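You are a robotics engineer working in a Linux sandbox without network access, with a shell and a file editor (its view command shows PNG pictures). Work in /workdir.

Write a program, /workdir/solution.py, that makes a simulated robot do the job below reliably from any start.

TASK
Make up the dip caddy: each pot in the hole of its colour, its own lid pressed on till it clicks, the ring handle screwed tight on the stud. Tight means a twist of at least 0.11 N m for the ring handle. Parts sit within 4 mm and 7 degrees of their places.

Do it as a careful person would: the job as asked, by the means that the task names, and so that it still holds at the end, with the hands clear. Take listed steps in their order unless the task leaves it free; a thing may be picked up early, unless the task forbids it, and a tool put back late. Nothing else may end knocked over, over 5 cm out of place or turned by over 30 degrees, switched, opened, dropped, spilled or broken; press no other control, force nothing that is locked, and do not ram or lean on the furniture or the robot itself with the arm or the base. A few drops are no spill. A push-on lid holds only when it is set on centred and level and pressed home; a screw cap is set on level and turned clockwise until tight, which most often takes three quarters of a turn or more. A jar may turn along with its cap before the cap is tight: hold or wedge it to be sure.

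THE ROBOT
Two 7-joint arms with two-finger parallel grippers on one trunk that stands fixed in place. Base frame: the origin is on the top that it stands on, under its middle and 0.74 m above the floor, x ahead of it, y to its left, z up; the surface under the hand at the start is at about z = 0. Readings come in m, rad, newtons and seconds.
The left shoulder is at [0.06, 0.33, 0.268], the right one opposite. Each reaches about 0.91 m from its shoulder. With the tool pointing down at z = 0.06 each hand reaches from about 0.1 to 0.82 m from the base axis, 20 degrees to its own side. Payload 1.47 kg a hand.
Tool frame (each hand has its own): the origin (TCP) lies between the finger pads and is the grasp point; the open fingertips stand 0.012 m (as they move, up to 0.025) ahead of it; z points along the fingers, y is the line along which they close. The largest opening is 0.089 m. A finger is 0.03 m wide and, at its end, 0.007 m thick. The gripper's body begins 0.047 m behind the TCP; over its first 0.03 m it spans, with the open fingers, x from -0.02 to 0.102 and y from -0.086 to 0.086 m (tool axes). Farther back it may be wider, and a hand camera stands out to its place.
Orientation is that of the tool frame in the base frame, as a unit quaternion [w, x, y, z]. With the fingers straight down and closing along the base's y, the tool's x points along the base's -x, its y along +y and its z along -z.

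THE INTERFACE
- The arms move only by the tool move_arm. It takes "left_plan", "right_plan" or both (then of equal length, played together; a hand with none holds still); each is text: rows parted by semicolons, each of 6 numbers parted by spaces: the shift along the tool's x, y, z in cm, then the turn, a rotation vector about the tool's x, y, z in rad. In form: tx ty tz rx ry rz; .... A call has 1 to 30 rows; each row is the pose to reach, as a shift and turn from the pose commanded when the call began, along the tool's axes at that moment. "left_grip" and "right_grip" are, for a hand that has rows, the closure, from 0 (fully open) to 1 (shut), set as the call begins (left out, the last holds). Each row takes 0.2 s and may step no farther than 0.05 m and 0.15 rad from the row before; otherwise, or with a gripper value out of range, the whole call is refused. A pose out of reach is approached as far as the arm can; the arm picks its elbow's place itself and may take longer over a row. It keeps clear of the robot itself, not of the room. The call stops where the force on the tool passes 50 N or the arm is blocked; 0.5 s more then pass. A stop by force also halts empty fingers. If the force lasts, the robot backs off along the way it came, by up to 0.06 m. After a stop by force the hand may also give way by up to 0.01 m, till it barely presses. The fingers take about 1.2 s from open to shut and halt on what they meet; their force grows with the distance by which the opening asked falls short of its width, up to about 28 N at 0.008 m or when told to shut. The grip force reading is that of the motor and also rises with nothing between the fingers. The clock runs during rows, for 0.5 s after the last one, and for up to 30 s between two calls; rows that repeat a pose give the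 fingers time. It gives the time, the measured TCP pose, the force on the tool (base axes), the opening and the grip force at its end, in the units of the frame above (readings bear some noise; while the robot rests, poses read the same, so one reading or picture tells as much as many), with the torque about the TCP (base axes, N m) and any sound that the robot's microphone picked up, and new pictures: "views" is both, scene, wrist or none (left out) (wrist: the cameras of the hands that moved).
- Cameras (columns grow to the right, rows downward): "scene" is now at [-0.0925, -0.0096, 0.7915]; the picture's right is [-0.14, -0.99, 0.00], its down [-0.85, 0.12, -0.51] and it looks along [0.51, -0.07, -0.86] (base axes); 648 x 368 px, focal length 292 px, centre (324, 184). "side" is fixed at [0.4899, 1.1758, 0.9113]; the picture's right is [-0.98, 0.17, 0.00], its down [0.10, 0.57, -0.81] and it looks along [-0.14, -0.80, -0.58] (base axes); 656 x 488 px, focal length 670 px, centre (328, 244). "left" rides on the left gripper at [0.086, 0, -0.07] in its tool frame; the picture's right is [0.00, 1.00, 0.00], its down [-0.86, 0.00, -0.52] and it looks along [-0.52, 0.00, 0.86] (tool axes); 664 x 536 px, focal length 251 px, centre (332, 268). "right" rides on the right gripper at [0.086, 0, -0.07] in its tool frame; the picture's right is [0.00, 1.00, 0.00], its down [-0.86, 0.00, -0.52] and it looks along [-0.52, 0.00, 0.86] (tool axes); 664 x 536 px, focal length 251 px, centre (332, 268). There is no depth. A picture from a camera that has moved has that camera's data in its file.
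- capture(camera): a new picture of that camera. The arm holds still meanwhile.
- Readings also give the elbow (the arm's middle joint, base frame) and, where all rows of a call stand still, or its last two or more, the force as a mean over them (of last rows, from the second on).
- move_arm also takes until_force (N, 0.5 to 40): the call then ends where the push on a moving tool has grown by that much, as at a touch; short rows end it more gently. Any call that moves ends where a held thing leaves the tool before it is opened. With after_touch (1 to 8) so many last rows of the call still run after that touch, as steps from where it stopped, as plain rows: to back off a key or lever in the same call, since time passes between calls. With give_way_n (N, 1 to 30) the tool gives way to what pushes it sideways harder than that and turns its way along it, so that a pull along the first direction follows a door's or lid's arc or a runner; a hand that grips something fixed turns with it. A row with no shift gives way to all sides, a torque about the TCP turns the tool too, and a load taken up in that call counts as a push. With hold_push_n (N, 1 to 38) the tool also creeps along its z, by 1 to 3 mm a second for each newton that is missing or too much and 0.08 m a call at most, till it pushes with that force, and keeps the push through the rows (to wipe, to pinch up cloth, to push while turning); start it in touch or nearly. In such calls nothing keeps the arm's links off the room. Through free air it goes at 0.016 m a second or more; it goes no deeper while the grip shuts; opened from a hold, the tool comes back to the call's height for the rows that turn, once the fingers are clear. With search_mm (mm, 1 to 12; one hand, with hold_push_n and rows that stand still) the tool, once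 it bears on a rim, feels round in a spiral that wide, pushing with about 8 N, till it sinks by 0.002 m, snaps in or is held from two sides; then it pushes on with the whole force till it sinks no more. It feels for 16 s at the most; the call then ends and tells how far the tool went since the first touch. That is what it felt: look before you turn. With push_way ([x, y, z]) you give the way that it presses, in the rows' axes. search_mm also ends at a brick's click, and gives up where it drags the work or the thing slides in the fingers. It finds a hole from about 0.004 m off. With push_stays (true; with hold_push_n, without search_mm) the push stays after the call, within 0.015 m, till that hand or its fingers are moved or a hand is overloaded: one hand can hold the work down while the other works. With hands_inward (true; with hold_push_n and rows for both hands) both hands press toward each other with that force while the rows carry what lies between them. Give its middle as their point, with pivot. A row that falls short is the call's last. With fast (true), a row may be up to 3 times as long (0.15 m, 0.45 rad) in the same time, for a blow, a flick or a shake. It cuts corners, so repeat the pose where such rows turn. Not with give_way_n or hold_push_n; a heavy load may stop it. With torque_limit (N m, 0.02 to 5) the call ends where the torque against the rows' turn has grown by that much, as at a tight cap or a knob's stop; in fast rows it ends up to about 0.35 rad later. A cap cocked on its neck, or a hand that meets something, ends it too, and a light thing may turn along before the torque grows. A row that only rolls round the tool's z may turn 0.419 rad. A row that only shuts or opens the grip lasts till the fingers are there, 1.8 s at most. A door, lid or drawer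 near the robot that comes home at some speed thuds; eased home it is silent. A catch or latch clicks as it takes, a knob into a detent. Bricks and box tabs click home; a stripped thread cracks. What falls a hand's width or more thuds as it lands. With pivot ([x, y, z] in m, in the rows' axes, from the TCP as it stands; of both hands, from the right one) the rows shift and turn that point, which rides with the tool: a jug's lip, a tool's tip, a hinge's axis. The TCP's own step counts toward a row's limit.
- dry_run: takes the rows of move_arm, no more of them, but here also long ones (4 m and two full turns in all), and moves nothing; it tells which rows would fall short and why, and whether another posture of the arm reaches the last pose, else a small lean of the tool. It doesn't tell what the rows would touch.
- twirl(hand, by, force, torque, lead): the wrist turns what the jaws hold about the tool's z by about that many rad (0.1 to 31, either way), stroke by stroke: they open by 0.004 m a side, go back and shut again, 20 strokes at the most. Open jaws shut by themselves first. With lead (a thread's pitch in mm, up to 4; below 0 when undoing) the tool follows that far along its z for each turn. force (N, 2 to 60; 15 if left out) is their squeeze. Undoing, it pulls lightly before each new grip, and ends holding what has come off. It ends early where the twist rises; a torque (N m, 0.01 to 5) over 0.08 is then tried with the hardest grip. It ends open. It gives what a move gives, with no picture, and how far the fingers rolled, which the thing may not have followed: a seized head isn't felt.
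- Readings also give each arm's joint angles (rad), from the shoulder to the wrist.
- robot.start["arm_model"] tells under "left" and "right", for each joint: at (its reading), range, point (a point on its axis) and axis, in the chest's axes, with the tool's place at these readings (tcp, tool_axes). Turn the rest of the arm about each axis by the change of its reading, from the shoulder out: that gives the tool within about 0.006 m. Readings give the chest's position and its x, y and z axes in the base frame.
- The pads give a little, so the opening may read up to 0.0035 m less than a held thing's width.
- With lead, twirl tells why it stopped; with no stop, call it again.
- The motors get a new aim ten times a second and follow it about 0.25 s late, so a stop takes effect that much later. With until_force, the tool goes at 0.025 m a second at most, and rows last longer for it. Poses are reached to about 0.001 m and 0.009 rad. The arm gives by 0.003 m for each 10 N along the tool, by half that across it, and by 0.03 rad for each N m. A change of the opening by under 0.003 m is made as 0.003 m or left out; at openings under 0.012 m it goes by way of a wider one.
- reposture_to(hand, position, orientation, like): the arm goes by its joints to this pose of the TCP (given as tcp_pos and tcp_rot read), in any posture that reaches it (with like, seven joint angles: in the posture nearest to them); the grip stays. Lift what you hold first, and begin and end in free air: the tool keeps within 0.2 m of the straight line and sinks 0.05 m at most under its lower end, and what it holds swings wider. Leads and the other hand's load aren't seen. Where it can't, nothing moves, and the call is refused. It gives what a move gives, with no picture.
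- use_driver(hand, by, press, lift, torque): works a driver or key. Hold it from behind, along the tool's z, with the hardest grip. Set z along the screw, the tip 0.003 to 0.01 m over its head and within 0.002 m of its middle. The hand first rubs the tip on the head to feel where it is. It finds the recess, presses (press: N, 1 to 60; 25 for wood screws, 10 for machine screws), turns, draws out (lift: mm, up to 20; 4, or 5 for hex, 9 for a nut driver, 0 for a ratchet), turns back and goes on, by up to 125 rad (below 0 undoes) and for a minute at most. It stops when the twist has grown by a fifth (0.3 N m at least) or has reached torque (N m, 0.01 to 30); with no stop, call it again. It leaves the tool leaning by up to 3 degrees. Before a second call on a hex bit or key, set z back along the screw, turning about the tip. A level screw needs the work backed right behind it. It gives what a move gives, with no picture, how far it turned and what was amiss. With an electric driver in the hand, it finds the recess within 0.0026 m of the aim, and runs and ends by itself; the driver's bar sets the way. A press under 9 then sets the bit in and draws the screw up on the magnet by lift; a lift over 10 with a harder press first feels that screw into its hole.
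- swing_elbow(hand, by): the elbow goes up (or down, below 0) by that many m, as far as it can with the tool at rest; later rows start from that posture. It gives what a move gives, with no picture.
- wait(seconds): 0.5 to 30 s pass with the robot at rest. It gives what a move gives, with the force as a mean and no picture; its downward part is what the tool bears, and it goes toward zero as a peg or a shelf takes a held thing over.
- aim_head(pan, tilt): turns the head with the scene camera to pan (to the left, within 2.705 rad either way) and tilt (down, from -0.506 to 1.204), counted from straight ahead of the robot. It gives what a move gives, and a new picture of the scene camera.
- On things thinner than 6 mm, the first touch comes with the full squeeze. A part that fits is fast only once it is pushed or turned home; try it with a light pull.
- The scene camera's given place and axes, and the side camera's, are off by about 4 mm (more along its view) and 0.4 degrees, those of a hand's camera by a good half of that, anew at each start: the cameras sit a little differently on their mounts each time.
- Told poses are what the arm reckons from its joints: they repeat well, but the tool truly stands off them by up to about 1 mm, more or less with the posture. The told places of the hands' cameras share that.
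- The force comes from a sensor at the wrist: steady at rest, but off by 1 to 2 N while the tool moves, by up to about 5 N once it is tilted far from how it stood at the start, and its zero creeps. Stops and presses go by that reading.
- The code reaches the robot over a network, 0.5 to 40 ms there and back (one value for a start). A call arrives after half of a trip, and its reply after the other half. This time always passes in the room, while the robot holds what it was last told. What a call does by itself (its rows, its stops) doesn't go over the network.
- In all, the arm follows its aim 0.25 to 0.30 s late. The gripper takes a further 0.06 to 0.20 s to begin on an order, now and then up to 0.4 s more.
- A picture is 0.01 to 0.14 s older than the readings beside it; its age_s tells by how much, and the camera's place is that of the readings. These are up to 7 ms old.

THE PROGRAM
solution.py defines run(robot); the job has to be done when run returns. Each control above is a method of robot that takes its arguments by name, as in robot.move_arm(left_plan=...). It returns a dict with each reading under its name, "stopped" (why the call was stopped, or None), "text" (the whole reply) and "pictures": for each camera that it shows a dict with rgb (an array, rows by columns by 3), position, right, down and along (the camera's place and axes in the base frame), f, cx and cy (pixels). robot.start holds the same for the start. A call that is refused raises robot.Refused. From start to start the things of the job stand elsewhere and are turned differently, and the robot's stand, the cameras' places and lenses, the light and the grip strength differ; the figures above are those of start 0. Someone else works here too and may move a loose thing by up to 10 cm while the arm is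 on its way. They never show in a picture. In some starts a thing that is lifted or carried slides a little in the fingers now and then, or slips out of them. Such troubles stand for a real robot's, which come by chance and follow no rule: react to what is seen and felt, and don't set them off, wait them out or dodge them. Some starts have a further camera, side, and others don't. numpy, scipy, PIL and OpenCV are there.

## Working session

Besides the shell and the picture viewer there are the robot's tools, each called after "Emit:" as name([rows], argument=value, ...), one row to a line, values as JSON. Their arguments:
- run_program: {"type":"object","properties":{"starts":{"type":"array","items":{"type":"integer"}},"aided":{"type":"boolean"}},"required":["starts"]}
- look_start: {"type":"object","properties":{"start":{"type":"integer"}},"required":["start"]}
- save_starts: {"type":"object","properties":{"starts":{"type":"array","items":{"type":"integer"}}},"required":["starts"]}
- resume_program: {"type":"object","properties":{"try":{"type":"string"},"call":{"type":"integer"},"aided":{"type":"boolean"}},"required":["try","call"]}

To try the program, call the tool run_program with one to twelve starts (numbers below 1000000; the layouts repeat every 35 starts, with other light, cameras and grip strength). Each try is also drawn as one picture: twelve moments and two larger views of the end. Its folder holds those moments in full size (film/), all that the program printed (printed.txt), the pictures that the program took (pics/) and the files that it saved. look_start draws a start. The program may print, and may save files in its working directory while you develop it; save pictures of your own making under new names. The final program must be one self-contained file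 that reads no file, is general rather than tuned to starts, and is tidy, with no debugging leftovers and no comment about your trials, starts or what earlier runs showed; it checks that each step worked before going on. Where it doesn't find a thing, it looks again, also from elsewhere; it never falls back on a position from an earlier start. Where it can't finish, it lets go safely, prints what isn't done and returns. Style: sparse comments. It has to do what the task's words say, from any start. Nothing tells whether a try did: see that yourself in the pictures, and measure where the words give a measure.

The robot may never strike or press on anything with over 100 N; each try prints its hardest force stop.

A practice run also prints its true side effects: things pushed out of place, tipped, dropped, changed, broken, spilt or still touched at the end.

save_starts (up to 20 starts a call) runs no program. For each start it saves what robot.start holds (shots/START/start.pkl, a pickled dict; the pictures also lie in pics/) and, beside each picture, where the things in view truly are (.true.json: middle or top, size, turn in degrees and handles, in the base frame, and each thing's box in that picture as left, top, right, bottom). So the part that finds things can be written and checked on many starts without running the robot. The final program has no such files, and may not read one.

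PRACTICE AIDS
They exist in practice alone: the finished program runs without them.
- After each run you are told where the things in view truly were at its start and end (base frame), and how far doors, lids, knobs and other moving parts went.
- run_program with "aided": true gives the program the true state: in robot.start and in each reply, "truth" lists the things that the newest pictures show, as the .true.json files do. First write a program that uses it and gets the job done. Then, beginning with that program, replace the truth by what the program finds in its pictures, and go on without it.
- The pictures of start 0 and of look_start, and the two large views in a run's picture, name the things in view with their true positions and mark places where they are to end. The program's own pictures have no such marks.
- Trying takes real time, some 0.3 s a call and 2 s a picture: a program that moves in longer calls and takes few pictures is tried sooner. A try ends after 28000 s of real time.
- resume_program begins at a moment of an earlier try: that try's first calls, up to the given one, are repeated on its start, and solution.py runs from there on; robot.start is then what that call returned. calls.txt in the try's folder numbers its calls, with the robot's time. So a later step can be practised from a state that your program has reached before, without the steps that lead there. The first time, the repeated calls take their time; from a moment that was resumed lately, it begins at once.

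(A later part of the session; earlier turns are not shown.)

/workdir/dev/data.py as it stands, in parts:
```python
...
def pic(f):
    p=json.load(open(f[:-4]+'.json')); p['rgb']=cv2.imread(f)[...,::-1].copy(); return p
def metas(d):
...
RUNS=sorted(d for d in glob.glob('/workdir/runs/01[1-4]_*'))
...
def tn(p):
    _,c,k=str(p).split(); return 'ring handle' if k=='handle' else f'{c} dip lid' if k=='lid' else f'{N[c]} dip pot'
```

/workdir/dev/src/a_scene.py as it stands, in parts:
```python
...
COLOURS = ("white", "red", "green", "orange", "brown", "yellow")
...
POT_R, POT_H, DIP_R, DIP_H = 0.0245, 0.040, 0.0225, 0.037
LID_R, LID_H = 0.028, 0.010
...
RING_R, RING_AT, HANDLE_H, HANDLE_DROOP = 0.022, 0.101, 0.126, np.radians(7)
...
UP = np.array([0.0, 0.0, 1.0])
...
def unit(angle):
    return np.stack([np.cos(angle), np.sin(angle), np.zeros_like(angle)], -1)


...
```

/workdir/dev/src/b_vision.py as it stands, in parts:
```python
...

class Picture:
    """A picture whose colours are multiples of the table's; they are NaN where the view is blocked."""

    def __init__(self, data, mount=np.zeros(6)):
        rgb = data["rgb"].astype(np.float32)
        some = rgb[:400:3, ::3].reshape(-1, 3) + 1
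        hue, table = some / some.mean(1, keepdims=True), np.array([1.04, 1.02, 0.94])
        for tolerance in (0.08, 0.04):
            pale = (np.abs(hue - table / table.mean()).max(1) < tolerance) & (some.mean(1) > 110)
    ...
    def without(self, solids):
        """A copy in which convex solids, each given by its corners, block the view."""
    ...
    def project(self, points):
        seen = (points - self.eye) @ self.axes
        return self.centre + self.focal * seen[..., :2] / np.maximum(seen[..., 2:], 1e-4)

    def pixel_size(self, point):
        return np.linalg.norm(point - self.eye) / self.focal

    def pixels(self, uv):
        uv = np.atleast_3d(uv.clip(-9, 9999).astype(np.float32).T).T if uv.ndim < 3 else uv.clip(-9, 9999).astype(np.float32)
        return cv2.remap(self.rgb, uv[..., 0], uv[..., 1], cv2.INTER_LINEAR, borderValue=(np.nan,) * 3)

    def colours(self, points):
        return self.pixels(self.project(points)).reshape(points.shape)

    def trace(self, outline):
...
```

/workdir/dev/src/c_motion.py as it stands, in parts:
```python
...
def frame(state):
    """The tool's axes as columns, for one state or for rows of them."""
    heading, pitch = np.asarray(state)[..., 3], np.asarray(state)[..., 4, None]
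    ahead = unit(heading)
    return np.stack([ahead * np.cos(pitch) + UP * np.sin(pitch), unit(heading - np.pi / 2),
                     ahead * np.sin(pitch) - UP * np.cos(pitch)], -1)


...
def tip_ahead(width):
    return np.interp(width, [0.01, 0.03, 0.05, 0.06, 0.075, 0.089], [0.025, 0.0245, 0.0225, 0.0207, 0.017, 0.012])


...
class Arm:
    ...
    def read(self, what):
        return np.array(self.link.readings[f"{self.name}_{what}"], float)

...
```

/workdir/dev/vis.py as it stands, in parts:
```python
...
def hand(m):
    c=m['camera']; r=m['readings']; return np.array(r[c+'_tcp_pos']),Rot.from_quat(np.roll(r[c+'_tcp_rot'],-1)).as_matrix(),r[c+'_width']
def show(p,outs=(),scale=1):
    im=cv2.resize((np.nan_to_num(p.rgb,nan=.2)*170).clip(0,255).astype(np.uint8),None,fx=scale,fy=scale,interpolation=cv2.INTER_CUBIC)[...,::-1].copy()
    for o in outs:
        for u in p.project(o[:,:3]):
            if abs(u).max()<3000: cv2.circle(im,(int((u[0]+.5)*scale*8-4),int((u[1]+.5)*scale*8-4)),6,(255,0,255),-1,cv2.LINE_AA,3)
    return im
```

```bash
cd /workdir && cat dev/src/d_job.py
```

```text
# Openings of the fingers, m: before the grip, on the thing, and as asked for in the grip.
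OPENINGS = {"pot": (0.063, 0.048, 0.0445), "lid": (0.070, 0.055, 0.048),
            "shaft": (0.03, 0.008, 0.0), "ring": (0.04, 0.006, 0.0)}
PRESS_OPENING, PRESS_LIMIT = 0.016, 42.0
THREAD_PITCH, TIGHT = 0.00125, 0.25


@dataclass
class Grasp:
    arm: Arm
    state: np.ndarray
    put_pitch: float
    hold: str


class Job:
    def __init__(self, robot):
        self.link = Link(robot)
        self.scene = Scene()
        self.arms = [Arm(name, self.link, self.scene) for name in SHOULDERS]
        self.eyes = Eyes(self.link, self.scene)

    # Looking

    def use(self, arm):
        for other in self.arms:
            if other is not arm:
                other.park()

    def survey(self):
        """Looks over the whole table with both hands and the head."""
        pictures = []
        for arm in self.arms:
            self.use(arm)
            for bearing in (-0.8, 0.0, 0.8, 1.6):
                if arm.go(arm.from_polar([0.32, arm.side * bearing, 0.31, 0, 0.35])):
                    pictures.append(self.eyes.look(arm))
            arm.park()
        pictures.append(self.eyes.look_down())
        self.eyes.take_stock(pictures)

    def calibrate(self, arm):
        """Finds how the hand's camera sits on its mount from views of the empty caddy."""
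        self.use(arm)
        pictures = []
        for twist, height in ((-1.6, 0.15), (0.0, 0.11), (1.6, 0.17), (-0.8, 0.22), (0.8, 0.22)):
            heading = arm.bearing(self.scene.caddy) + arm.side * twist
            polar = arm.to_polar(np.r_[self.scene.caddy[:2] - 0.04 * unit(heading)[:2], height, heading, 0])
            polar[0] = np.clip(polar[0], 0.26, 0.62)
            goal = arm.from_polar(polar)
            if len(pictures) < 3 and arm.clearance(goal) > 0.015 and arm.go(goal):
                pictures.append(self.eyes.look(arm))
        self.eyes.calibrate(arm, pictures)

    def search(self, part):
        self.survey()
        if part.foot is None:
            raise Trouble(f"{part} is nowhere to be seen")

    # Choosing how to take and put things

    def grasps(self, part, stand_up=False):
        if part.kind != "handle":
            point = part.foot + UP * (0.022 if part.kind == "pot" else 0.0015)
            return [Grasp(arm, pinch_state(point, OPENINGS[part.kind][1], heading, pitch), pitch, part.kind)
                    for arm in self.arms for heading in arm.headings(point) for pitch in PITCHES]
        if not part.lying:
            return [Grasp(arm, np.r_[part.foot + HANDLE_H * UP, heading, 0], 0.0, "ring")
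                    for arm in self.arms for heading in arm.headings(part.foot, 180, part.yaw)]
        point = part.foot + 0.049 * part.axis - 0.0075 * UP
        if stand_up:
            return [Grasp(arm, pinch_state(point, 0.008, heading, pitch), pitch - np.pi / 2 - HANDLE_DROOP, "shaft")
                    for arm in self.arms for heading in arm.headings(point, 360, part.yaw + np.pi)
                    for pitch in np.radians([48, 55])]
        return [Grasp(arm, pinch_state(point, 0.008, heading, pitch), pitch, "shaft")
                for arm in self.arms for heading in arm.headings(point, 180, part.yaw) for pitch in PITCHES]

    @staticmethod
    def rated(arm, state, margin, **hand):
        """The cost of a state: awkward for the arm, leaning or close to other things."""
        strain = arm.strain(state) + arm.strain(raised(state, HOVER))
        if np.isinf(strain):
            return np.inf
        room = arm.clearance([state, raised(state, HOVER / 2), raised(state, HOVER)], **hand)
        return strain / 2 + 60 * max(0.012 - room, 0) if room >= margin else np.inf

    def puts(self, arm, part, targets, in_tool, pitch, spin, width):
        """States that set a held part on one of the targets (foot, yaw or None), each with its cost."""
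        options = []
        for rank, (target, yaw) in enumerate(targets):
            step = 20 if yaw is None else 360 if part.lying else 180
            for heading in arm.headings(target, step, (yaw or 0) + spin):
                state = state_for(target, in_tool, heading, pitch)
                cost = self.rated(arm, state, 0.001, width=width, skip=(part, self.scene.pots.get(part.colour)),
                                  load=np.zeros((0, 4)))
                if np.isfinite(cost):
                    options.append((cost + 0.1 * rank, state, target))
        return sorted(options, key=lambda option: option[0])

    def free_spots(self, near, goal, room):
        """Bare places on the table, handy for the arm that works best at goal and close to near."""
        worker = min(self.arms, key=lambda arm: arm.strain(np.r_[goal[:2], 0.1, arm.bearing(goal), 0]))
        grid = np.mgrid[0.12:0.6:0.02, -0.5:0.51:0.02].reshape(2, -1).T + (0, self.scene.caddy[1])
        spots = np.c_[grid, np.zeros(len(grid))]
        gap = np.minimum(self.scene.gap(spots - UP), self.scene.furniture_gap(spots) - 0.02)
        reaches = np.array([np.hypot(*(grid - shoulder[:2]).T) for shoulder in (*SHOULDERS.values(), np.zeros(2))])
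        reach = np.hypot(*(grid - worker.shoulder[:2]).T)
        cost = (np.hypot(*(grid - near[:2]).T) + np.hypot(*(grid - goal[:2]).T)
                + 10 * (np.maximum(room - gap, 0) + np.maximum(0.27 - reaches.min(0), 0) + np.maximum(reach - 0.52, 0)))
        chosen = []
        for index in np.argsort(cost):
            if gap[index] > room - 0.025 and 0.22 < reach[index] < 0.64 and len(chosen) < 8 \
                    and all(np.linalg.norm(spots[index] - other) > 0.08 for other in chosen):
                chosen.append(spots[index])
        return chosen

    # Taking and putting

    def pick(self, part, targets, stand_up=False):
        """Takes a part in a way that lets it be put on one of the targets; gives the arm, or None."""
        options, put_costs = [], {}
        for grasp in self.grasps(part, stand_up):
            arm, width = grasp.arm, OPENINGS[grasp.hold][0]
            cost = self.rated(arm, grasp.state, 0.003, width=width, skip=(part,))
            cost += 2.5 * max(abs(grasp.state[4]), abs(grasp.put_pitch))
            spin = np.pi * (part.lying and np.cos(grasp.state[3] - part.yaw) < 0)
            key = arm, grasp.state[4], spin
            if np.isfinite(cost) and key not in put_costs:
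                in_tool = (part.foot - grasp.state[:3]) @ frame(grasp.state)
                put_costs[key] = self.puts(arm, part, targets, in_tool, grasp.put_pitch, spin, width)
            if np.isfinite(cost) and put_costs[key]:
                options.append((cost + put_costs[key][0][0] + 0.15 * arm.parked, grasp, put_costs[key]))
        options.sort(key=lambda option: option[0])
        for arm in dict.fromkeys(grasp.arm for _, grasp, _ in options):
            self.use(arm)
            for _, grasp, puts in [option for option in options if option[1].arm is arm][:60]:
                if self.approach(part, grasp, puts) and self.grab(part, grasp):
                    return arm
        return None

    def approach(self, part, grasp, puts):
        """Goes over a grasp, provided that the part can be carried from there to one of the puts."""
        arm, opening = grasp.arm, OPENINGS[grasp.hold][0]
        puts = [put for _, put, _ in puts if tuple(np.round(put, 3)) not in arm.hopeless]
        hover, spheres = raised(grasp.state, HOVER), part.spheres()
        down = between(hover, grasp.state, 0.01)
        path = arm.plan(hover, then=[down], width=opening) if puts else None
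        if path is None:
            return False
        load = np.c_[(spheres[:, :3] - grasp.state[:3]) @ frame(grasp.state), spheres[:, 3]]
        if all(arm.plan(self.over(put), then=[between(self.over(put), put, 0.01)], start=hover,
                        after=[path, down, hover[None]], width=opening, skip=(part,), load=load) is None
               for put in puts[:10:2]):
            return False
        if abs(arm.width - opening) > 0.003:
            arm.grip(opening)
        return arm.go(hover, path=path)

    def grab(self, part, grasp):
        arm, (_, size, squeeze) = grasp.arm, OPENINGS[grasp.hold]
        before, yaw = part.foot, part.yaw
        if not self.eyes.find(part, self.eyes.look(arm)) or np.linalg.norm(part.foot - before) > 0.01 \
                or abs(wrap(part.yaw - yaw)) > 0.2:
            raise Moved(f"{part} is not where it was")
        spin = wrap(part.yaw - yaw)
        state = np.r_[part.foot[:2] + turned(grasp.state[:2] - before[:2], spin),
                      grasp.state[2] + part.foot[2] - before[2], grasp.state[3] + spin, grasp.state[4]]
        if arm.clearance(state, skip=(part,)) < 0.0015:
            raise Moved(f"there is no room for the fingers round {part}")
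        if arm.lower(state, 4.0) and arm.position[2] > state[2] + 0.002:
            raise Moved(f"the fingers met something on the way to {part}")
        if abs(arm.grip(squeeze) - size) > 0.0025:
            raise Moved(f"the fingers did not shut on {part}")
        arm.take(part, grasp.put_pitch)
        arm.slide(raised(state, HOVER))
        return True

    @staticmethod
    def over(put):
        return raised(put, 0.05)

    def carry(self, arm, targets):
        """Brings the load over one of the targets, and tells which."""
        part = arm.load
        puts = self.puts(arm, part, targets, arm.load_foot, arm.load_pitch, arm.load_spin, arm.width + 0.014)
        puts.sort(key=lambda put: put[0] + 0.1 * abs(arm.to_polar(put[1])[3] - arm.to_polar(arm.state)[3]))
        for _, put, target in puts[:40]:
            if arm.go(self.over(put), then=[between(self.over(put), put, 0.01)]):
                return target
        raise Trouble(f"no way to carry {part} to its place")

    def aim(self, arm, target, through=None):
        """Carries the load over target(), a place on the caddy, and gives the state that sets it there."""
        for _ in range(4):
            planned = self.carry(arm, [(target(), through and through())])
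            picture = self.eyes.look(arm)
            self.eyes.check_load(arm, picture)
            self.eyes.check_caddy(picture)
            if np.linalg.norm(target() - planned) < 0.01:
                return state_for(target(), arm.load_foot, arm.state[3], arm.load_pitch)
        raise Trouble("the caddy does not stay in place")

    def let_go(self, arm, opening, rise=HOVER):
        part = arm.load
        part.foot = arm.position + arm.axes @ arm.load_foot
        arm.forget_load()
        arm.grip(opening)
        arm.slide(raised(arm.state, rise))

    def set_on_table(self, arm, targets):
        part = arm.load
        spot = self.carry(arm, targets)
        self.eyes.check_load(arm, self.eyes.look(arm))
        heading = arm.state[3]
        state = state_for(spot, arm.load_foot, heading, arm.load_pitch)
        if not arm.lower(raised(state, -0.008), 2.5) or arm.position[2] > state[2] + 0.008:
            raise Trouble(f"{part} did not come down on the table")
        if part.kind != "handle":
            self.let_go(arm, arm.width + 0.014)
        elif part.lying:
            part.yaw = heading - arm.load_spin
            self.let_go(arm, 0.03)
        else:
            part.yaw = heading + np.pi / 2
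            self.let_go(arm, 0.075, 0.11)
        part.foot[2] = spot[2]

    def fetch(self, part, target, through=None):
        """Takes a part for a place on the caddy, by way of the table where no arm can do it at once."""
        for _ in range(6):
            try:
                if part.foot is None:
                    self.search(part)
                if part.lying:
                    self.stand_up(part)
                    continue
                arm = self.pick(part, [(target(), through and through())])
                if arm:
                    return arm
                spots = [(spot, None) for spot in self.free_spots(part.foot, target(), 0.075)]
                arm = self.pick(part, spots)
                if arm is None:
                    raise Trouble(f"no hand can take {part}")
                self.set_on_table(arm, spots)
            except Moved as trouble:
                self.note(trouble)
                self.withdraw()
        raise Trouble(f"{part} could not be taken")

    def stand_up(self, handle):
        """Stands the lying handle on its knob, after laying it somewhere better if need be."""
        spots = self.free_spots(handle.foot, self.scene.caddy, 0.08)
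        targets = [(spot, None) for spot in spots]
        arm = self.pick(handle, targets, stand_up=True)
        if arm:
            handle.lying = False
            return self.set_on_table(arm, targets)
        options = []
        for spot, yaw in itertools.product(self.free_spots(handle.foot, self.scene.caddy, 0.09), np.radians(range(0, 360, 30))):
            laid = Part("handle", foot=spot - 0.06 * unit(yaw) + KNOB_R * UP, yaw=yaw, lying=True)
            cost = min(self.rated(grasp.arm, grasp.state, 0.012, width=0.03, skip=(handle,))
                       for grasp in self.grasps(laid, stand_up=True))
            if np.isfinite(cost):
                options.append((cost + np.linalg.norm(spot - handle.foot), laid.foot, yaw))
        targets = [option[1:] for option in sorted(options, key=lambda option: option[0])[:12]]
        arm = self.pick(handle, targets)
        if arm is None:
            raise Trouble(f"no hand can take {handle}")
        self.set_on_table(arm, targets)

    # The three kinds of step

    def seat_pot(self, pot):
        def target():
            # The middle pots go a little outward, to leave the knob room between their lids.
            local = self.scene.holes[pot.colour]
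            return to_world(self.scene.caddy, local * (1.025 if local[1] == 0 else 1), HOLE_FLOOR)

        arm = self.fetch(pot, target)
        for _ in range(3):
            state = self.aim(arm, target)
            if arm.lower(raised(state, -0.006), 3.0) and arm.position[2] < state[2] + 0.004:
                break
            arm.slide(self.over(state))
        else:
            raise Trouble(f"{pot} does not go into its hole")
        self.let_go(arm, 0.06, 0.05)
        pot.foot[2] = HOLE_FLOOR
        picture = self.eyes.look(arm)
        self.eyes.check_caddy(picture)
        if not self.eyes.find(pot, picture) or np.linalg.norm(pot.foot - self.scene.hole(pot.colour)) > 0.004:
            raise Trouble(f"{pot} does not sit in its hole")
        pot.placed = pot.done = True

    def close_pot(self, lid):
        pot = self.scene.pots[lid.colour]

        def target():
            return np.r_[pot.foot[:2], LID_RESTING]

        heard = len(self.link.sounds)
        if not lid.placed:
            arm = self.fetch(lid, target)
            for _ in range(3):
                state = self.aim(arm, target)
                if arm.lower(raised(state, -0.005), 3.0) and arm.position[2] < state[2] + 0.0025:
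                    break
                arm.slide(raised(state, 0.09))
                self.eyes.find(pot, self.eyes.look(arm))
            else:
                raise Trouble(f"{lid} does not settle on its pot")
            self.let_go(arm, 0.068, 0.04)
            lid.placed = True
            lid.foot[2] = LID_RESTING
        self.press(lid, heard)

    def press(self, lid, heard):
        top = lid.foot + LID_H * UP
        options = []
        for arm in self.arms:
            for heading, pitch in itertools.product(arm.headings(top, through=arm.state[3]), PITCHES[:5]):
                state = pinch_state(top, PRESS_OPENING, heading, pitch)
                cost = self.rated(arm, state, 0.003, width=PRESS_OPENING, skip=(lid, self.scene.pots[lid.colour]))
                options.append((cost + 3 * abs(pitch) + 0.5 * arm.parked + 0.3 * min(abs(heading - arm.state[3]), 1),
                                arm, state))
        for cost, arm, state in sorted(options, key=lambda option: option[0])[:40]:
            self.use(arm)
            above = raised(state, 0.035)
            if np.isfinite(cost) and arm.go(above, then=[between(above, raised(state, -0.004), 0.01)]):
                break
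        else:
            raise Trouble(f"no hand can press {lid}")
        picture = self.eyes.look(arm)
        self.eyes.check_caddy(picture)
        if not self.eyes.find(lid, picture) or np.linalg.norm((lid.foot - self.scene.hole(lid.colour))[:2]) > 0.006:
            lid.placed = False
            raise Trouble(f"{lid} is not on its pot")
        arm.grip(PRESS_OPENING)
        state = pinch_state(np.r_[lid.foot[:2], LID_RESTING + LID_H], PRESS_OPENING, *state[3:])
        rest = arm.read("force")
        arm.lower(raised(state, -0.006), 4.0)
        self.trace("press touch", arm, arm.position[2] - state[2])
        pushed = np.zeros(3)
        for _ in range(16):
            force = arm.read("force") - rest
            if self.snapped(heard) or force[2] > PRESS_LIMIT - 3:
                break
            step = np.r_[0.00015 * force[:2], -min(0.0025, (PRESS_LIMIT - force[2]) * 0.0004)]
            pushed += step
            if arm.nudge(step):
                pushed[:] = 0
                break
        self.trace("pressed", arm, arm.position[2] - state[2])
        lid.placed = lid.done = self.snapped(heard)
        lid.foot[2] = LID_HOME if lid.done else LID_RESTING
        arm.nudge(0.001 * UP - pushed)
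        arm.slide(raised(state, 0.035))
        if not lid.done:
            raise Trouble(f"{lid} did not click")

    def snapped(self, since):
        return any("snap" in sound or "click" in sound for sound in self.link.sounds[since:])

    def mount_handle(self, handle):
        def target():
            return np.r_[self.scene.caddy[:2], KNOB_RESTING]

        arm = self.fetch(handle, target, lambda: self.scene.caddy[2] + np.pi / 2)
        self.eyes.check_load(arm, self.eyes.look(arm))
        for _ in range(3):
            state = self.aim(arm, target, lambda: self.scene.caddy[2] + np.pi / 2)
            touched = arm.lower(raised(state, -0.006), 3.0)
            self.trace("knob down", arm, arm.position[2] - state[2])
            if touched and arm.position[2] < state[2] + 0.004:
                break
            arm.slide(self.over(state))
        else:
            raise Trouble("the handle does not go on the stud")
        self.screw(arm, handle)

    def screw(self, arm, handle):
        seat, turned_so_far = arm.state, 0.0
        middle = min(arm.headings(seat, 180, seat[3] + np.pi / 2), key=lambda h: abs(h - arm.bearing(seat)))
        handle.placed, handle.foot = True, np.r_[self.scene.caddy[:2], KNOB_RESTING]
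        arm.forget_load()
        for _ in range(14):
            start = arm.state
            stroke = start[3] - (middle - np.pi / 2)
            if stroke > 0.5:
                stopped = arm.twist(stroke, hold_push_n=4, torque_limit=0.13)
                turned_so_far += start[3] - arm.state[3]
                self.trace(f"stroke {turned_so_far:.2f} {stopped}", arm, arm.position[2] - seat[2])
                if stopped:
                    break
            arm.grip(0.066)
            arm.twist(arm.state[3] - (middle + np.pi / 2), step=0.35)
            depth = THREAD_PITCH * turned_so_far / (2 * np.pi)
            arm.slide(np.r_[seat[:2], seat[2] - depth, middle + np.pi / 2, 0])
            arm.grip(0)
        else:
            raise Trouble("the handle does not get tight")
        for _ in range(30):
            arm.twist(0.02, rest=1)
            self.trace("tighten", arm, arm.read("moment")[2])
            if arm.read("moment")[2] > TIGHT:
                break
        arm.grip(0.066)
        arm.slide(raised(arm.state, 0.05))
        handle.done = True

    # The whole job

    def note(self, trouble):
        print(f"{self.link.readings['clock']:.0f} s: {trouble}")

    def trace(self, *what):
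        pass

    def withdraw(self):
        """Sets down what a hand still holds and lifts the hands clear."""
        for arm in self.arms:
            if arm.load is not None:
                self.set_on_table(arm, [(spot, None) for spot in self.free_spots(arm.position, self.scene.caddy, 0.06)])
            if arm.position[2] < 0.085:
                arm.slide(raised(arm.state, 0.1 - arm.position[2]))

    def attempt(self, step, part):
        for _ in range(4):
            try:
                self.withdraw()
                if not part.done:
                    step(part)
                return
            except Trouble as trouble:
                self.note(trouble)

    def run(self):
        for arm in self.arms:
            arm.slide(raised(arm.state, max(0.31 - arm.position[2], 0)))
        self.survey()
        for arm in self.arms[::-1]:
            self.calibrate(arm)
        for pot in self.scene.pots.values():
            self.attempt(self.seat_pot, pot)
        for lid in self.scene.lids.values():
            if self.scene.pots[lid.colour].done:
                self.attempt(self.close_pot, lid)
        self.attempt(self.mount_handle, self.scene.handle)
        for arm in self.arms:
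            try:
                arm.park()
            except Trouble as trouble:
                self.note(trouble)
        left = [str(part) for part in self.scene.parts if not part.done]
        print("Not done: " + ", ".join(left) if left else "The caddy is made up.")


def run(robot):
    Job(robot).run()
```

```bash
cd /workdir && cat dev/src/x_truth.py dev/src/y_debug.py dev/data.py dev/vis.py; cat /tmp/c.py
```

```text
import json, time
NAMES = dict(zip(COLOURS, "garlic hot herb almond gravy mustard".split()))
def true_name(part):
    return "ring handle" if part.kind == "handle" else f"{part.colour} dip lid" if part.kind == "lid" else f"{NAMES[part.colour]} dip pot"
def true_foot(t, part):
    c = np.array(t["centre"], float)
    if part.kind != "handle":
        return c - UP * part.height / 2, 0.0, False
    if t["tilt"] > 45:
        yaw = np.radians(t["yaw"] - 90)
        ax = unit(yaw) * np.cos(HANDLE_DROOP) - UP * np.sin(HANDLE_DROOP)
        return c - 0.063 * ax + UP * (0.0158 - 0.0177), yaw, True
    return c - 0.063 * UP, np.radians(t["yaw"]), False

class Eyes:
    def __init__(self, link, scene):
        self.link, self.scene, self.truth = link, scene, {}
    def shot(self, camera, arm=None):
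        import inspect
        r = self.link.call("capture", camera=camera)
        seen = {t["name"]: t for t in r["truth"]}
        self.truth.update(seen)
        st = inspect.stack()
        part = next((f.frame.f_locals[k] for f in st for k in ("part", "pot", "lid", "handle") if isinstance(f.frame.f_locals.get(k), Part)), None)
        with open("meta.jsonl", "a") as f:
            f.write(json.dumps(dict(camera=camera, tag=st[2].function, part=str(arm.load if arm and arm.load else part), held=bool(arm and arm.load), truth=self.truth, seen=list(seen),
                readings={k: v for k, v in self.link.readings.items() if k.startswith(("left_", "right_", "clock"))})) + "\n")
        return seen
    def look(self, arm): return self.shot(arm.name, arm)
    def look_down(self):
        self.link.call("aim_head", pan=0.0, tilt=1.15)
        return self.shot("scene")
    def take_stock(self, pictures):
        self.check_caddy(None)
        self.scene.holes = dict(zip(COLOURS, HOLES))
        t = self.truth["leaflet"]; self.scene.leaflet = np.r_[t["centre"][:2], np.radians(t["yaw"] + 90)]
        for part in self.scene.parts:
            if not part.placed and true_name(part) in self.truth:
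                part.foot, part.yaw, part.lying = true_foot(self.truth[true_name(part)], part)
    def calibrate(self, arm, pictures): pass
    def check_caddy(self, picture):
        t = self.truth["black dip caddy"]; self.scene.set_caddy(np.r_[t["centre"][:2], np.radians(t["yaw"] + 90)])
    def find(self, part, picture):
        if true_name(part) not in picture:
            part.foot = None; return False
        for p in self.scene.parts:
            if p is part or (p.foot is not None and not p.placed and true_name(p) in picture):
                yaw = p.yaw
                p.foot, p.yaw, p.lying = true_foot(picture[true_name(p)], p)
                if p.kind == "handle" and not p.lying: p.yaw = yaw + wrap(2 * (p.yaw - yaw)) / 2
        return True
    def check_load(self, arm, picture):
        t = picture.get(true_name(arm.load))
        if t is None: raise Trouble("load not seen")
        new = (true_foot(t, arm.load)[0] - arm.position) @ arm.axes
        d = new - arm.load_foot
        if np.linalg.norm(d) > 0.003 or t["tilt"] not in (0, 1, 2, 96, 97): dbg("   load shifted", arm.load, (d * 1000).round(1), "tilt", t["tilt"])
        arm.load_foot = new


import time as _t
_T0 = _t.time()
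def dbg(*a):
    with open("log.txt", "a") as f: print(*a, file=f)
def _trace(self, what, arm, v):
    dbg(f"   {self.link.readings['clock']:.0f} {what} {v:.4f} F {arm.read('force')} M {arm.read('moment')}")
Job.trace = _trace
def _note(self, trouble):
    dbg(f"TROUBLE {self.link.readings['clock']:.0f} s: {trouble}")
Job.note = _note
_grab = Job.grab
def _grab2(self, part, grasp):
    ok = _grab(self, part, grasp)
    p = grasp.arm.to_polar(grasp.state)
    dbg(f"{self.link.readings['clock']:.0f} took {part} {grasp.arm.name} r {p[0]:.2f} twist {np.degrees(p[3]):.0f} pitch {np.degrees(p[4]):.0f} w {grasp.arm.width} dry {Arm.dry} real {_t.time() - _T0:.0f}")
    return ok
Job.grab = _grab2
Arm.dry = 0
_reh = Arm.rehearse
def _rehearse(self, *paths):
    Arm.dry += 1
    o = _reh(self, *paths)
    if o:
        p = self.to_polar(paths[-1][-1])
        open("dry.txt", "a").write(f"{self.link.readings['clock']:.0f} {self.name} r {p[0]:.2f} b {np.degrees(p[1]):.0f} z {p[2]:.2f} tw {np.degrees(p[3]):.0f} p {np.degrees(p[4]):.0f} {o[29:]}\n")
    return o
Arm.rehearse = _rehearse
_call = Link.call
def _call2(self, control, **a):
    r = _call(self, control, **a)
    if r.get("heard") and r["heard"] != "snap" or (r.get("stopped") and "asked" not in r["stopped"]): dbg("   !!", self.readings["clock"], control, r.get("heard"), r.get("stopped"))
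    return r
Link.call = _call2
_travel = Arm.travel
def _travel2(self, path, retrace=True):
    try: _travel(self, path, retrace)
    except Blocked as b:
        p = self.to_polar(path[-1]); dbg(f"   BLOCKED {self.link.readings['clock']:.0f} {b} goal r {p[0]:.2f} b {np.degrees(p[1]):.0f} z {p[2]:.2f} tw {np.degrees(p[3]):.0f} p {np.degrees(p[4]):.0f}"); raise
Arm.travel = _travel2
_feel = Arm.feel_load
def _feel2(self):
    if self.load and self.width < self.load_width - 0.002:
        dbg("   LOST", self.load, self.position.round(3), self.width)
    _feel(self)
Arm.feel_load = _feel2
import json, glob, os, numpy as np, cv2
from scipy.spatial.transform import Rotation as Rot
def pic(f):
    p=json.load(open(f[:-4]+'.json')); p['rgb']=cv2.imread(f)[...,::-1].copy(); return p
def metas(d):
    M=[json.loads(l) for l in open(d+'/meta.jsonl')]
    files=sorted((f for f in glob.glob(d+'/pics/*.png') if not os.path.basename(f).startswith('000')),key=lambda f:int(os.path.basename(f).split('_')[0]))
    k=0
    for m in M:
        c=m['camera']
        while True:
            f=files[k]; k+=1
            if not f.endswith(c+'.png'): continue
            if c=='scene': break
            R=Rot.from_quat(np.roll(m['readings'][c+'_tcp_rot'],-1)).as_matrix()
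            if np.linalg.norm(np.array(json.load(open(f[:-4]+'.json'))['position'])-m['readings'][c+'_tcp_pos']-R@[.086,0,-.07])<.008: break
        m['file']=f; m['tag']=m['tag'].replace('reach_for','grab')
    return M
RUNS=sorted(d for d in glob.glob('/workdir/runs/01[1-4]_*'))
if __name__=='__main__':
    import collections
    for d in RUNS:
        m=metas(d); print(os.path.basename(d),len(m),end='; ')
    print(collections.Counter((x['tag'],x['held']) for x in m)); print(json.load(open(m[0]['file'][:-4]+'.json'))); print(m[20]['truth']['ring handle'])
N=dict(zip('white red green orange brown yellow'.split(),'garlic hot herb almond gravy mustard'.split()))
def tn(p):
    _,c,k=str(p).split(); return 'ring handle' if k=='handle' else f'{c} dip lid' if k=='lid' else f'{N[c]} dip pot'
import sys,warnings; sys.path.insert(0,'/workdir/dev')
from data import *
for _p in ('a_scene','b_vision','c_motion'): exec(compile(open(f'/workdir/dev/src/{_p}.py').read(),_p,'exec'))
def tpose(m):
    t=m['truth']['black dip caddy']; return np.r_[t['centre'][:2],np.radians(t['yaw']+90)]
def hand(m):
    c=m['camera']; r=m['readings']; return np.array(r[c+'_tcp_pos']),Rot.from_quat(np.roll(r[c+'_tcp_rot'],-1)).as_matrix(),r[c+'_width']
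def show(p,outs=(),scale=1):
    im=cv2.resize((np.nan_to_num(p.rgb,nan=.2)*170).clip(0,255).astype(np.uint8),None,fx=scale,fy=scale,interpolation=cv2.INTER_CUBIC)[...,::-1].copy()
    for o in outs:
        for u in p.project(o[:,:3]):
            if abs(u).max()<3000: cv2.circle(im,(int((u[0]+.5)*scale*8-4),int((u[1]+.5)*scale*8-4)),6,(255,0,255),-1,cv2.LINE_AA,3)
    return im
exec(open('/workdir/dev/vis.py').read())
def hand_solids(width):
    tip, half = tip_ahead(width), width / 2
    sections = ((tip+.001, half, half + 0.008), (tip - 0.03, half, half + 0.016), (tip - 0.05, half - 0.004, half + 0.034))
    solids = [[(x, side * y, z) for x in (-0.016, 0.016) for z, *ys in sections for y in ys] for side in (-1, 1)]
    return np.array(solids + [[(x, y, z) for x in (-0.03, 0.02) for y in (-0.09, 0.09) for z in (-0.03, -0.05,-.07)]])
M=metas(RUNS[15]); ims=[]; seen=set()
for m in M:
    if m['camera']=='scene': continue
    P,R,w=hand(m); k=round(w*100/2)
    if k in seen: continue
    seen.add(k); p=Picture(pic(m['file'])); q=p.without(P+hand_solids(w)@R.T)
    im=cv2.imread(m['file']); e=cv2.morphologyEx(np.isnan(q.rgb[...,0]).astype(np.uint8),cv2.MORPH_GRADIENT,np.ones((2,2))); im[e>0]=(255,0,255); ims.append(im[230:])
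ims+=[ims[0]*0]*(len(ims)%2)
cv2.imwrite('/workdir/dev/m.jpg',np.vstack([np.hstack(ims[i:i+2]) for i in range(0,len(ims),2)]))
```

```bash
cd /workdir && cat > /tmp/c.py <<'E'
exec(open('/workdir/dev/vis.py').read())
def hand_solids(width):
    tip, half = tip_ahead(width), width / 2
    sections = ((tip, half, half + 0.007), (tip - 0.03, half, half + 0.012), (tip - 0.045, half, half + 0.024), (-0.047, 0.0, half+0.03))
    solids = [[(x, side * y, z) for x in (-0.015, 0.015) for z, *ys in pair for y in ys] for side in (-1, 1) for pair in zip(sections,sections[1:])]
    return np.array(solids + [[(x, y, z) for x in (-0.02, 0.02) for y in (-0.09, 0.09) for z in (-0.047,-.07)]])
M=metas(RUNS[15]); ims=[]; seen=set()
for m in M:
    if m['camera']=='scene': continue
    P,R,w=hand(m); k=round(w*100/2)
    if k in seen: continue
    seen.add(k); p=Picture(pic(m['file'])); q=p.without(P+hand_solids(w)@R.T)
    im=cv2.imread(m['file']); im=(255*(im/255.)**.6).astype(np.uint8); e=cv2.morphologyEx(np.isnan(q.rgb[...,0]).astype(np.uint8),cv2.MORPH_GRADIENT,np.ones((2,2))); im[e>0]=(255,0,255); ims.append(im[230:]); print(w)
ims+=[ims[0]*0]*(len(ims)%2)
cv2.imwrite('/workdir/dev/m.jpg',np.vstack([np.hstack(ims[i:i+2]) for i in range(0,len(ims),2)]))
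E
python3 /tmp/c.py
```

```text
0.0889
0.0626
0.0472
0.0295
0.0079
```

View /workdir/dev/m.jpg

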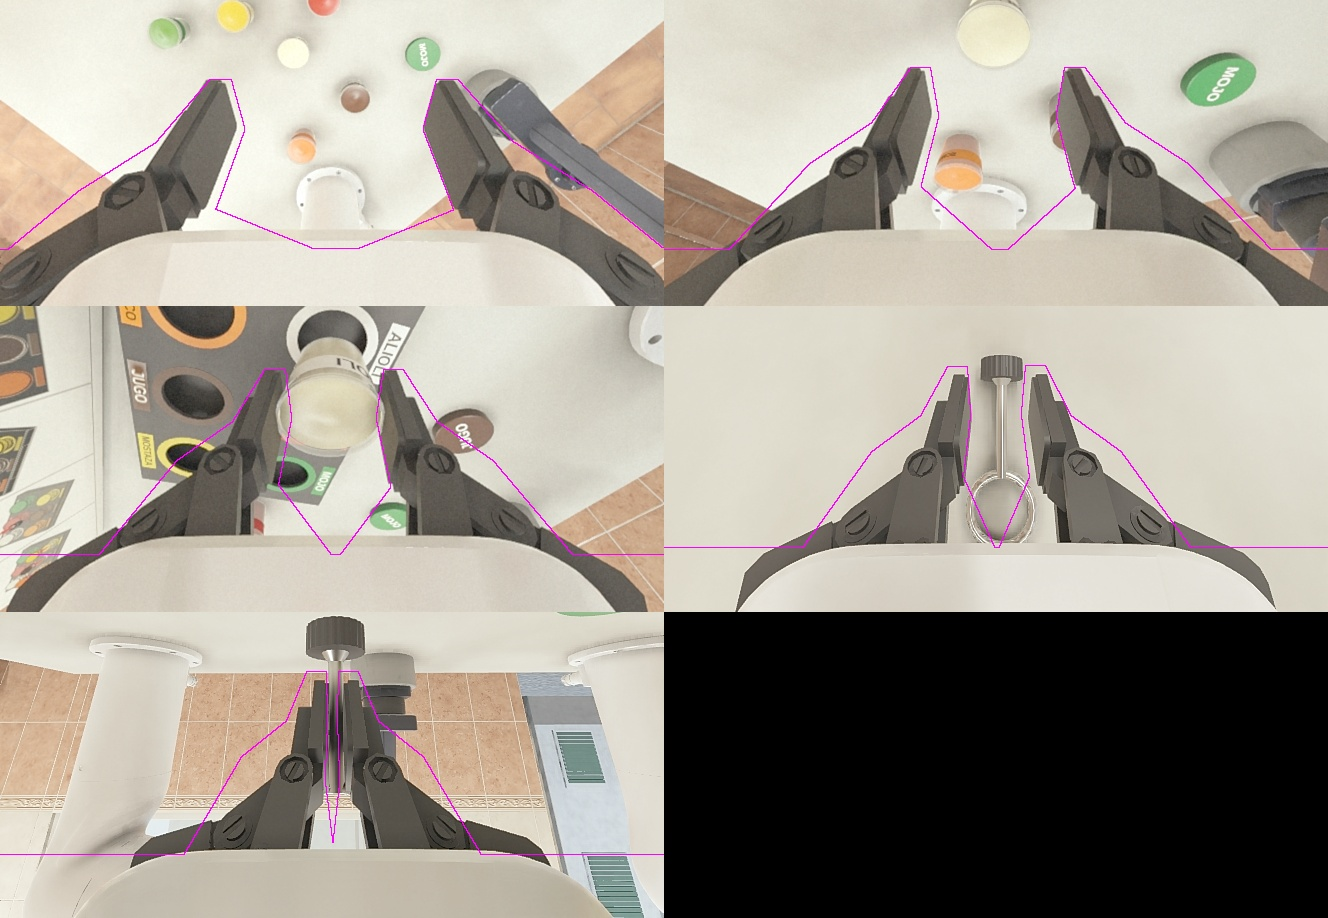

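```bash
cd /workdir && python3 - <<'E'
s=open('dev/src/b_vision.py').read()
s=s.replace('''        uv = np.atleast_3d(uv.clip(-9, 9999).astype(np.float32).T).T if uv.ndim < 3 else uv.clip(-9, 9999).astype(np.float32)
        return cv2.remap(self.rgb, uv[..., 0], uv[..., 1], cv2.INTER_LINEAR, borderValue=(np.nan,) * 3)

    def colours(self, points):
        return self.pixels(self.project(points)).reshape(points.shape)
''','''        u, v = uv.reshape(len(uv), -1, 2).clip(-9, 9999).astype(np.float32).transpose(2, 0, 1)
        return cv2.remap(self.rgb, u, v, cv2.INTER_LINEAR, borderValue=(np.nan,) * 3).reshape(*uv.shape[:-1], 3)

    def colours(self, points):
        return self.pixels(self.project(points))
''')
s=s.replace('''class Picture:''','''def hand_solids(width):
    """What a hand's camera sees of the hand, as convex solids in the tool frame."""
    tip, half = tip_ahead(width), width / 2
    sections = ((tip - 0.001, 0.001, 0.007), (tip - 0.03, 0.001, 0.012), (tip - 0.045, 0, 0.022), (-0.047, -0.002, 0.04))
    fingers = [[(x, side * (half + y), z) for x in (-0.015, 0.015) for z, *ys in pair for y in ys]
               for side in (-1, 1) for pair in zip(sections, sections[1:])]
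    return np.array(fingers + [list(itertools.product((-0.03, 0.02), (-0.1, 0.1), (-0.043, -0.07)))])


class Picture:''')
open('dev/src/b_vision.py','w').write(s)
E
cat >> dev/vis.py <<'E'
def load(m,mount=np.zeros(6)):
    p=Picture(pic(m['file']),mount)
    if m['camera']=='scene': return p
    P,R,w=hand(m); return p.without(P+hand_solids(w)@R.T)
def tfoot(m,name=None):
    part=name or m['part']; t=m['truth'][tn(part)]; k=part.split()[-1]; c=np.array(t['centre'],float)
    if k!='handle': return c-UP*(POT_H if k=='pot' else LID_H)/2
    if t['tilt']>45:
        ax=unit(np.radians(t['yaw']-90))*np.cos(HANDLE_DROOP)-UP*np.sin(HANDLE_DROOP); return c-.063*ax+UP*(.0158-.0177)
    return c-.063*UP
def crop(p,outs,centre,half=45,scale=3):
    u=p.project(centre); im=cv2.copyMakeBorder(show(p,outs,scale),600,600,600,600,0); x,y=(u*scale).clip(-300,2300).astype(int)+600; h=half*scale
    return cv2.resize(im[y-h:y+h,x-h:x+h],(2*h,2*h))
def sheet(ims,cols,out='/workdir/dev/m.jpg'):
    ims=list(ims)+[ims[0]*0]*(-len(ims)%cols); cv2.imwrite(out,np.vstack([np.hstack(ims[i:i+cols]) for i in range(0,len(ims),cols)]),[cv2.IMWRITE_JPEG_QUALITY,88])
E
cat > /tmp/c.py <<'E'
exec(open('/workdir/dev/vis.py').read())
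ims=[]
for d,i in zip(RUNS[3:23],range(20)):
    M=[m for m in metas(d) if m['tag']=='grab' and m['part'].endswith('pot')]
    m=M[i%len(M)]; p=load(m); f=tfoot(m)
    ims.append(crop(p,[],f+.03*UP,half=42,scale=3))
sheet(ims,5)
E
python3 /tmp/c.py
```

```text
(no output)
```

View /workdir/dev/m.jpg

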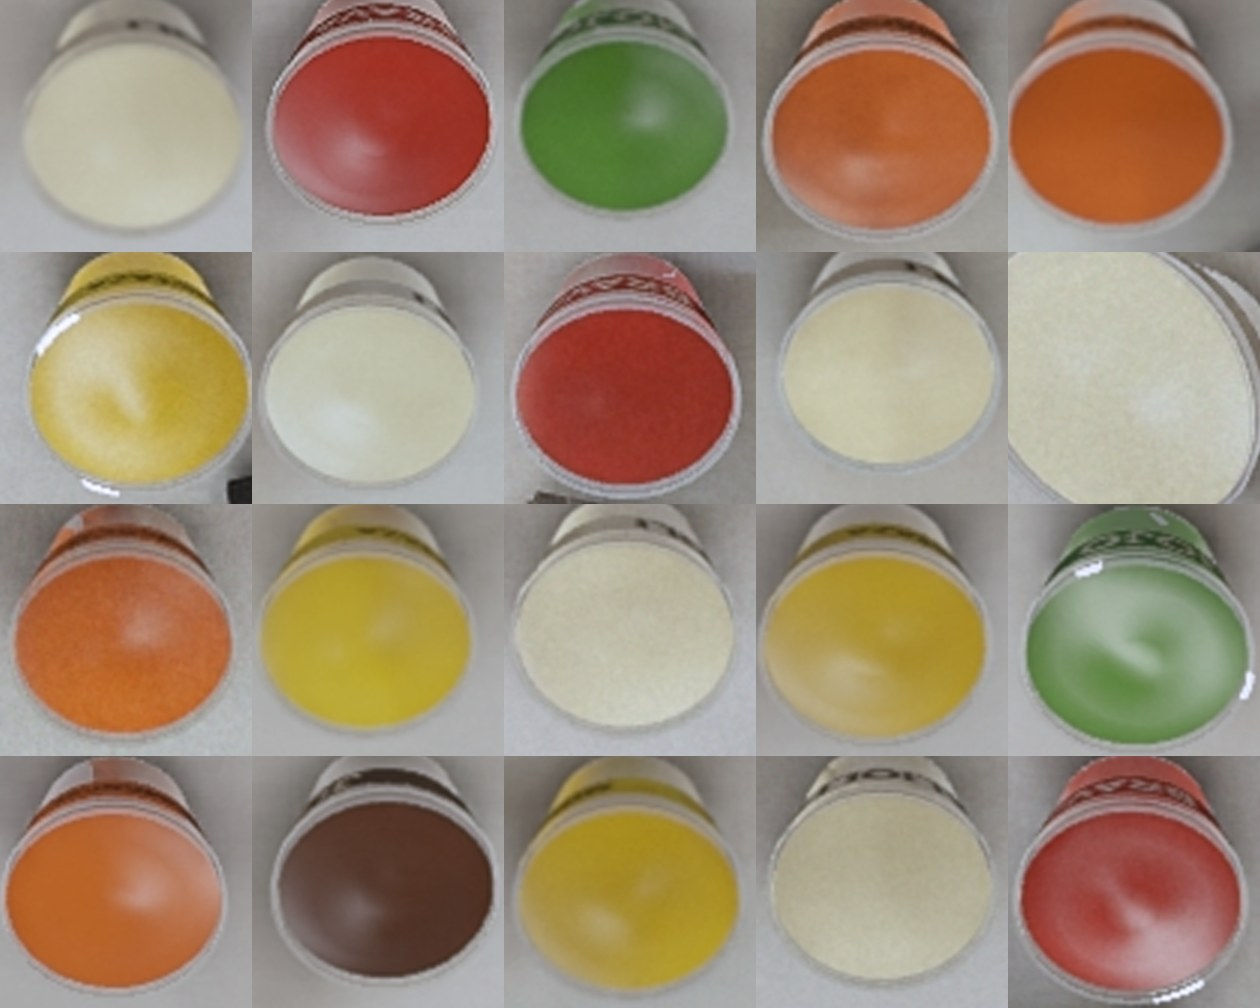

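```bash
cd /workdir && cat > /tmp/c.py <<'E'
exec(open('/workdir/dev/vis.py').read())
ims=[]
for tag,kind in (('grab','lid'),('aim','lid'),('press','lid'),('aim','pot')):
  for i,col in enumerate(COLOURS):
    d=RUNS[5+i*3]
    M=[m for m in metas(d) if m['tag']==tag and m['part']==f'the {col} {kind}']
    m=M[-1]; p=load(m); f=tfoot(m)
    half=int(.04/p.pixel_size(f+.02*UP))
    ims.append(cv2.resize(crop(p,[],f+(.005 if kind=='lid' else .03)*UP,half=half,scale=3),(220,220),interpolation=cv2.INTER_AREA))
sheet(ims,6)
E
python3 /tmp/c.py
```

```text
Traceback (most recent call last):
  File "/tmp/c.py", line 7, in <module>
    m=M[-1]; p=load(m); f=tfoot(m)
      ~^^^^
IndexError: list index out of range
```

View /workdir/dev/m.jpg

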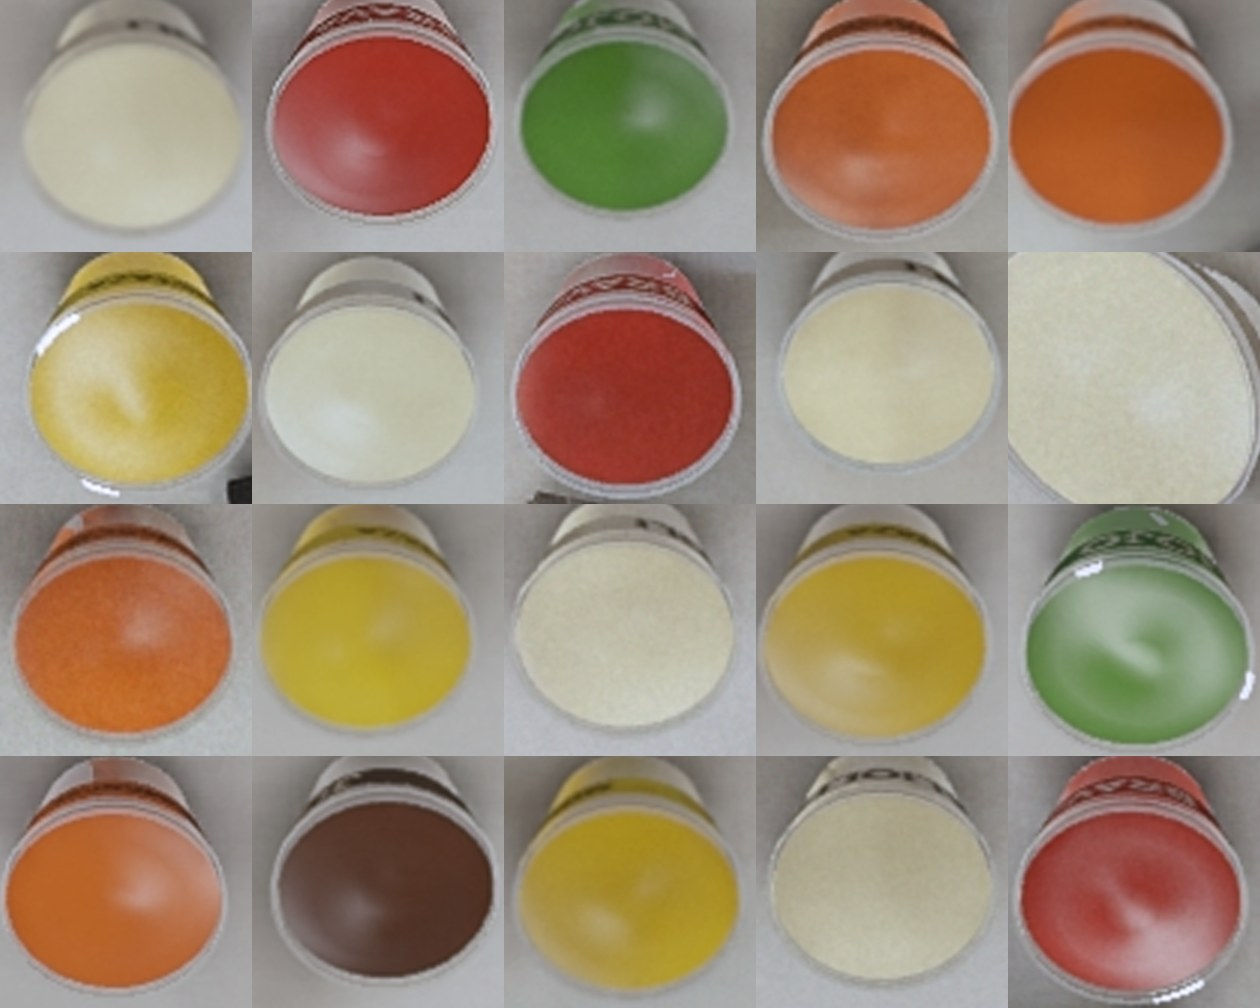

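```bash
cd /workdir && cat > /tmp/c.py <<'E'
exec(open('/workdir/dev/vis.py').read())
ims=[]
for tag,kind in (('grab','lid'),('aim','lid'),('press','lid'),('aim','pot')):
  for i,col in enumerate(COLOURS):
    for d in RUNS[15+i:]:
        M=[m for m in metas(d) if m['tag']==tag and m['part']==f'the {col} {kind}']
        if M: break
    else: print(tag,kind,col,{(m['tag'],m['part']) for m in metas(d)}); continue
    m=M[-1]; p=load(m); f=tfoot(m)
    half=int(.04/p.pixel_size(f+.02*UP))
    ims.append(cv2.resize(crop(p,[],f+(.005 if kind=='lid' else .03)*UP,half=half,scale=3),(220,220),interpolation=cv2.INTER_AREA))
sheet(ims,6)
E
python3 /tmp/c.py
```

```text
(no output)
```

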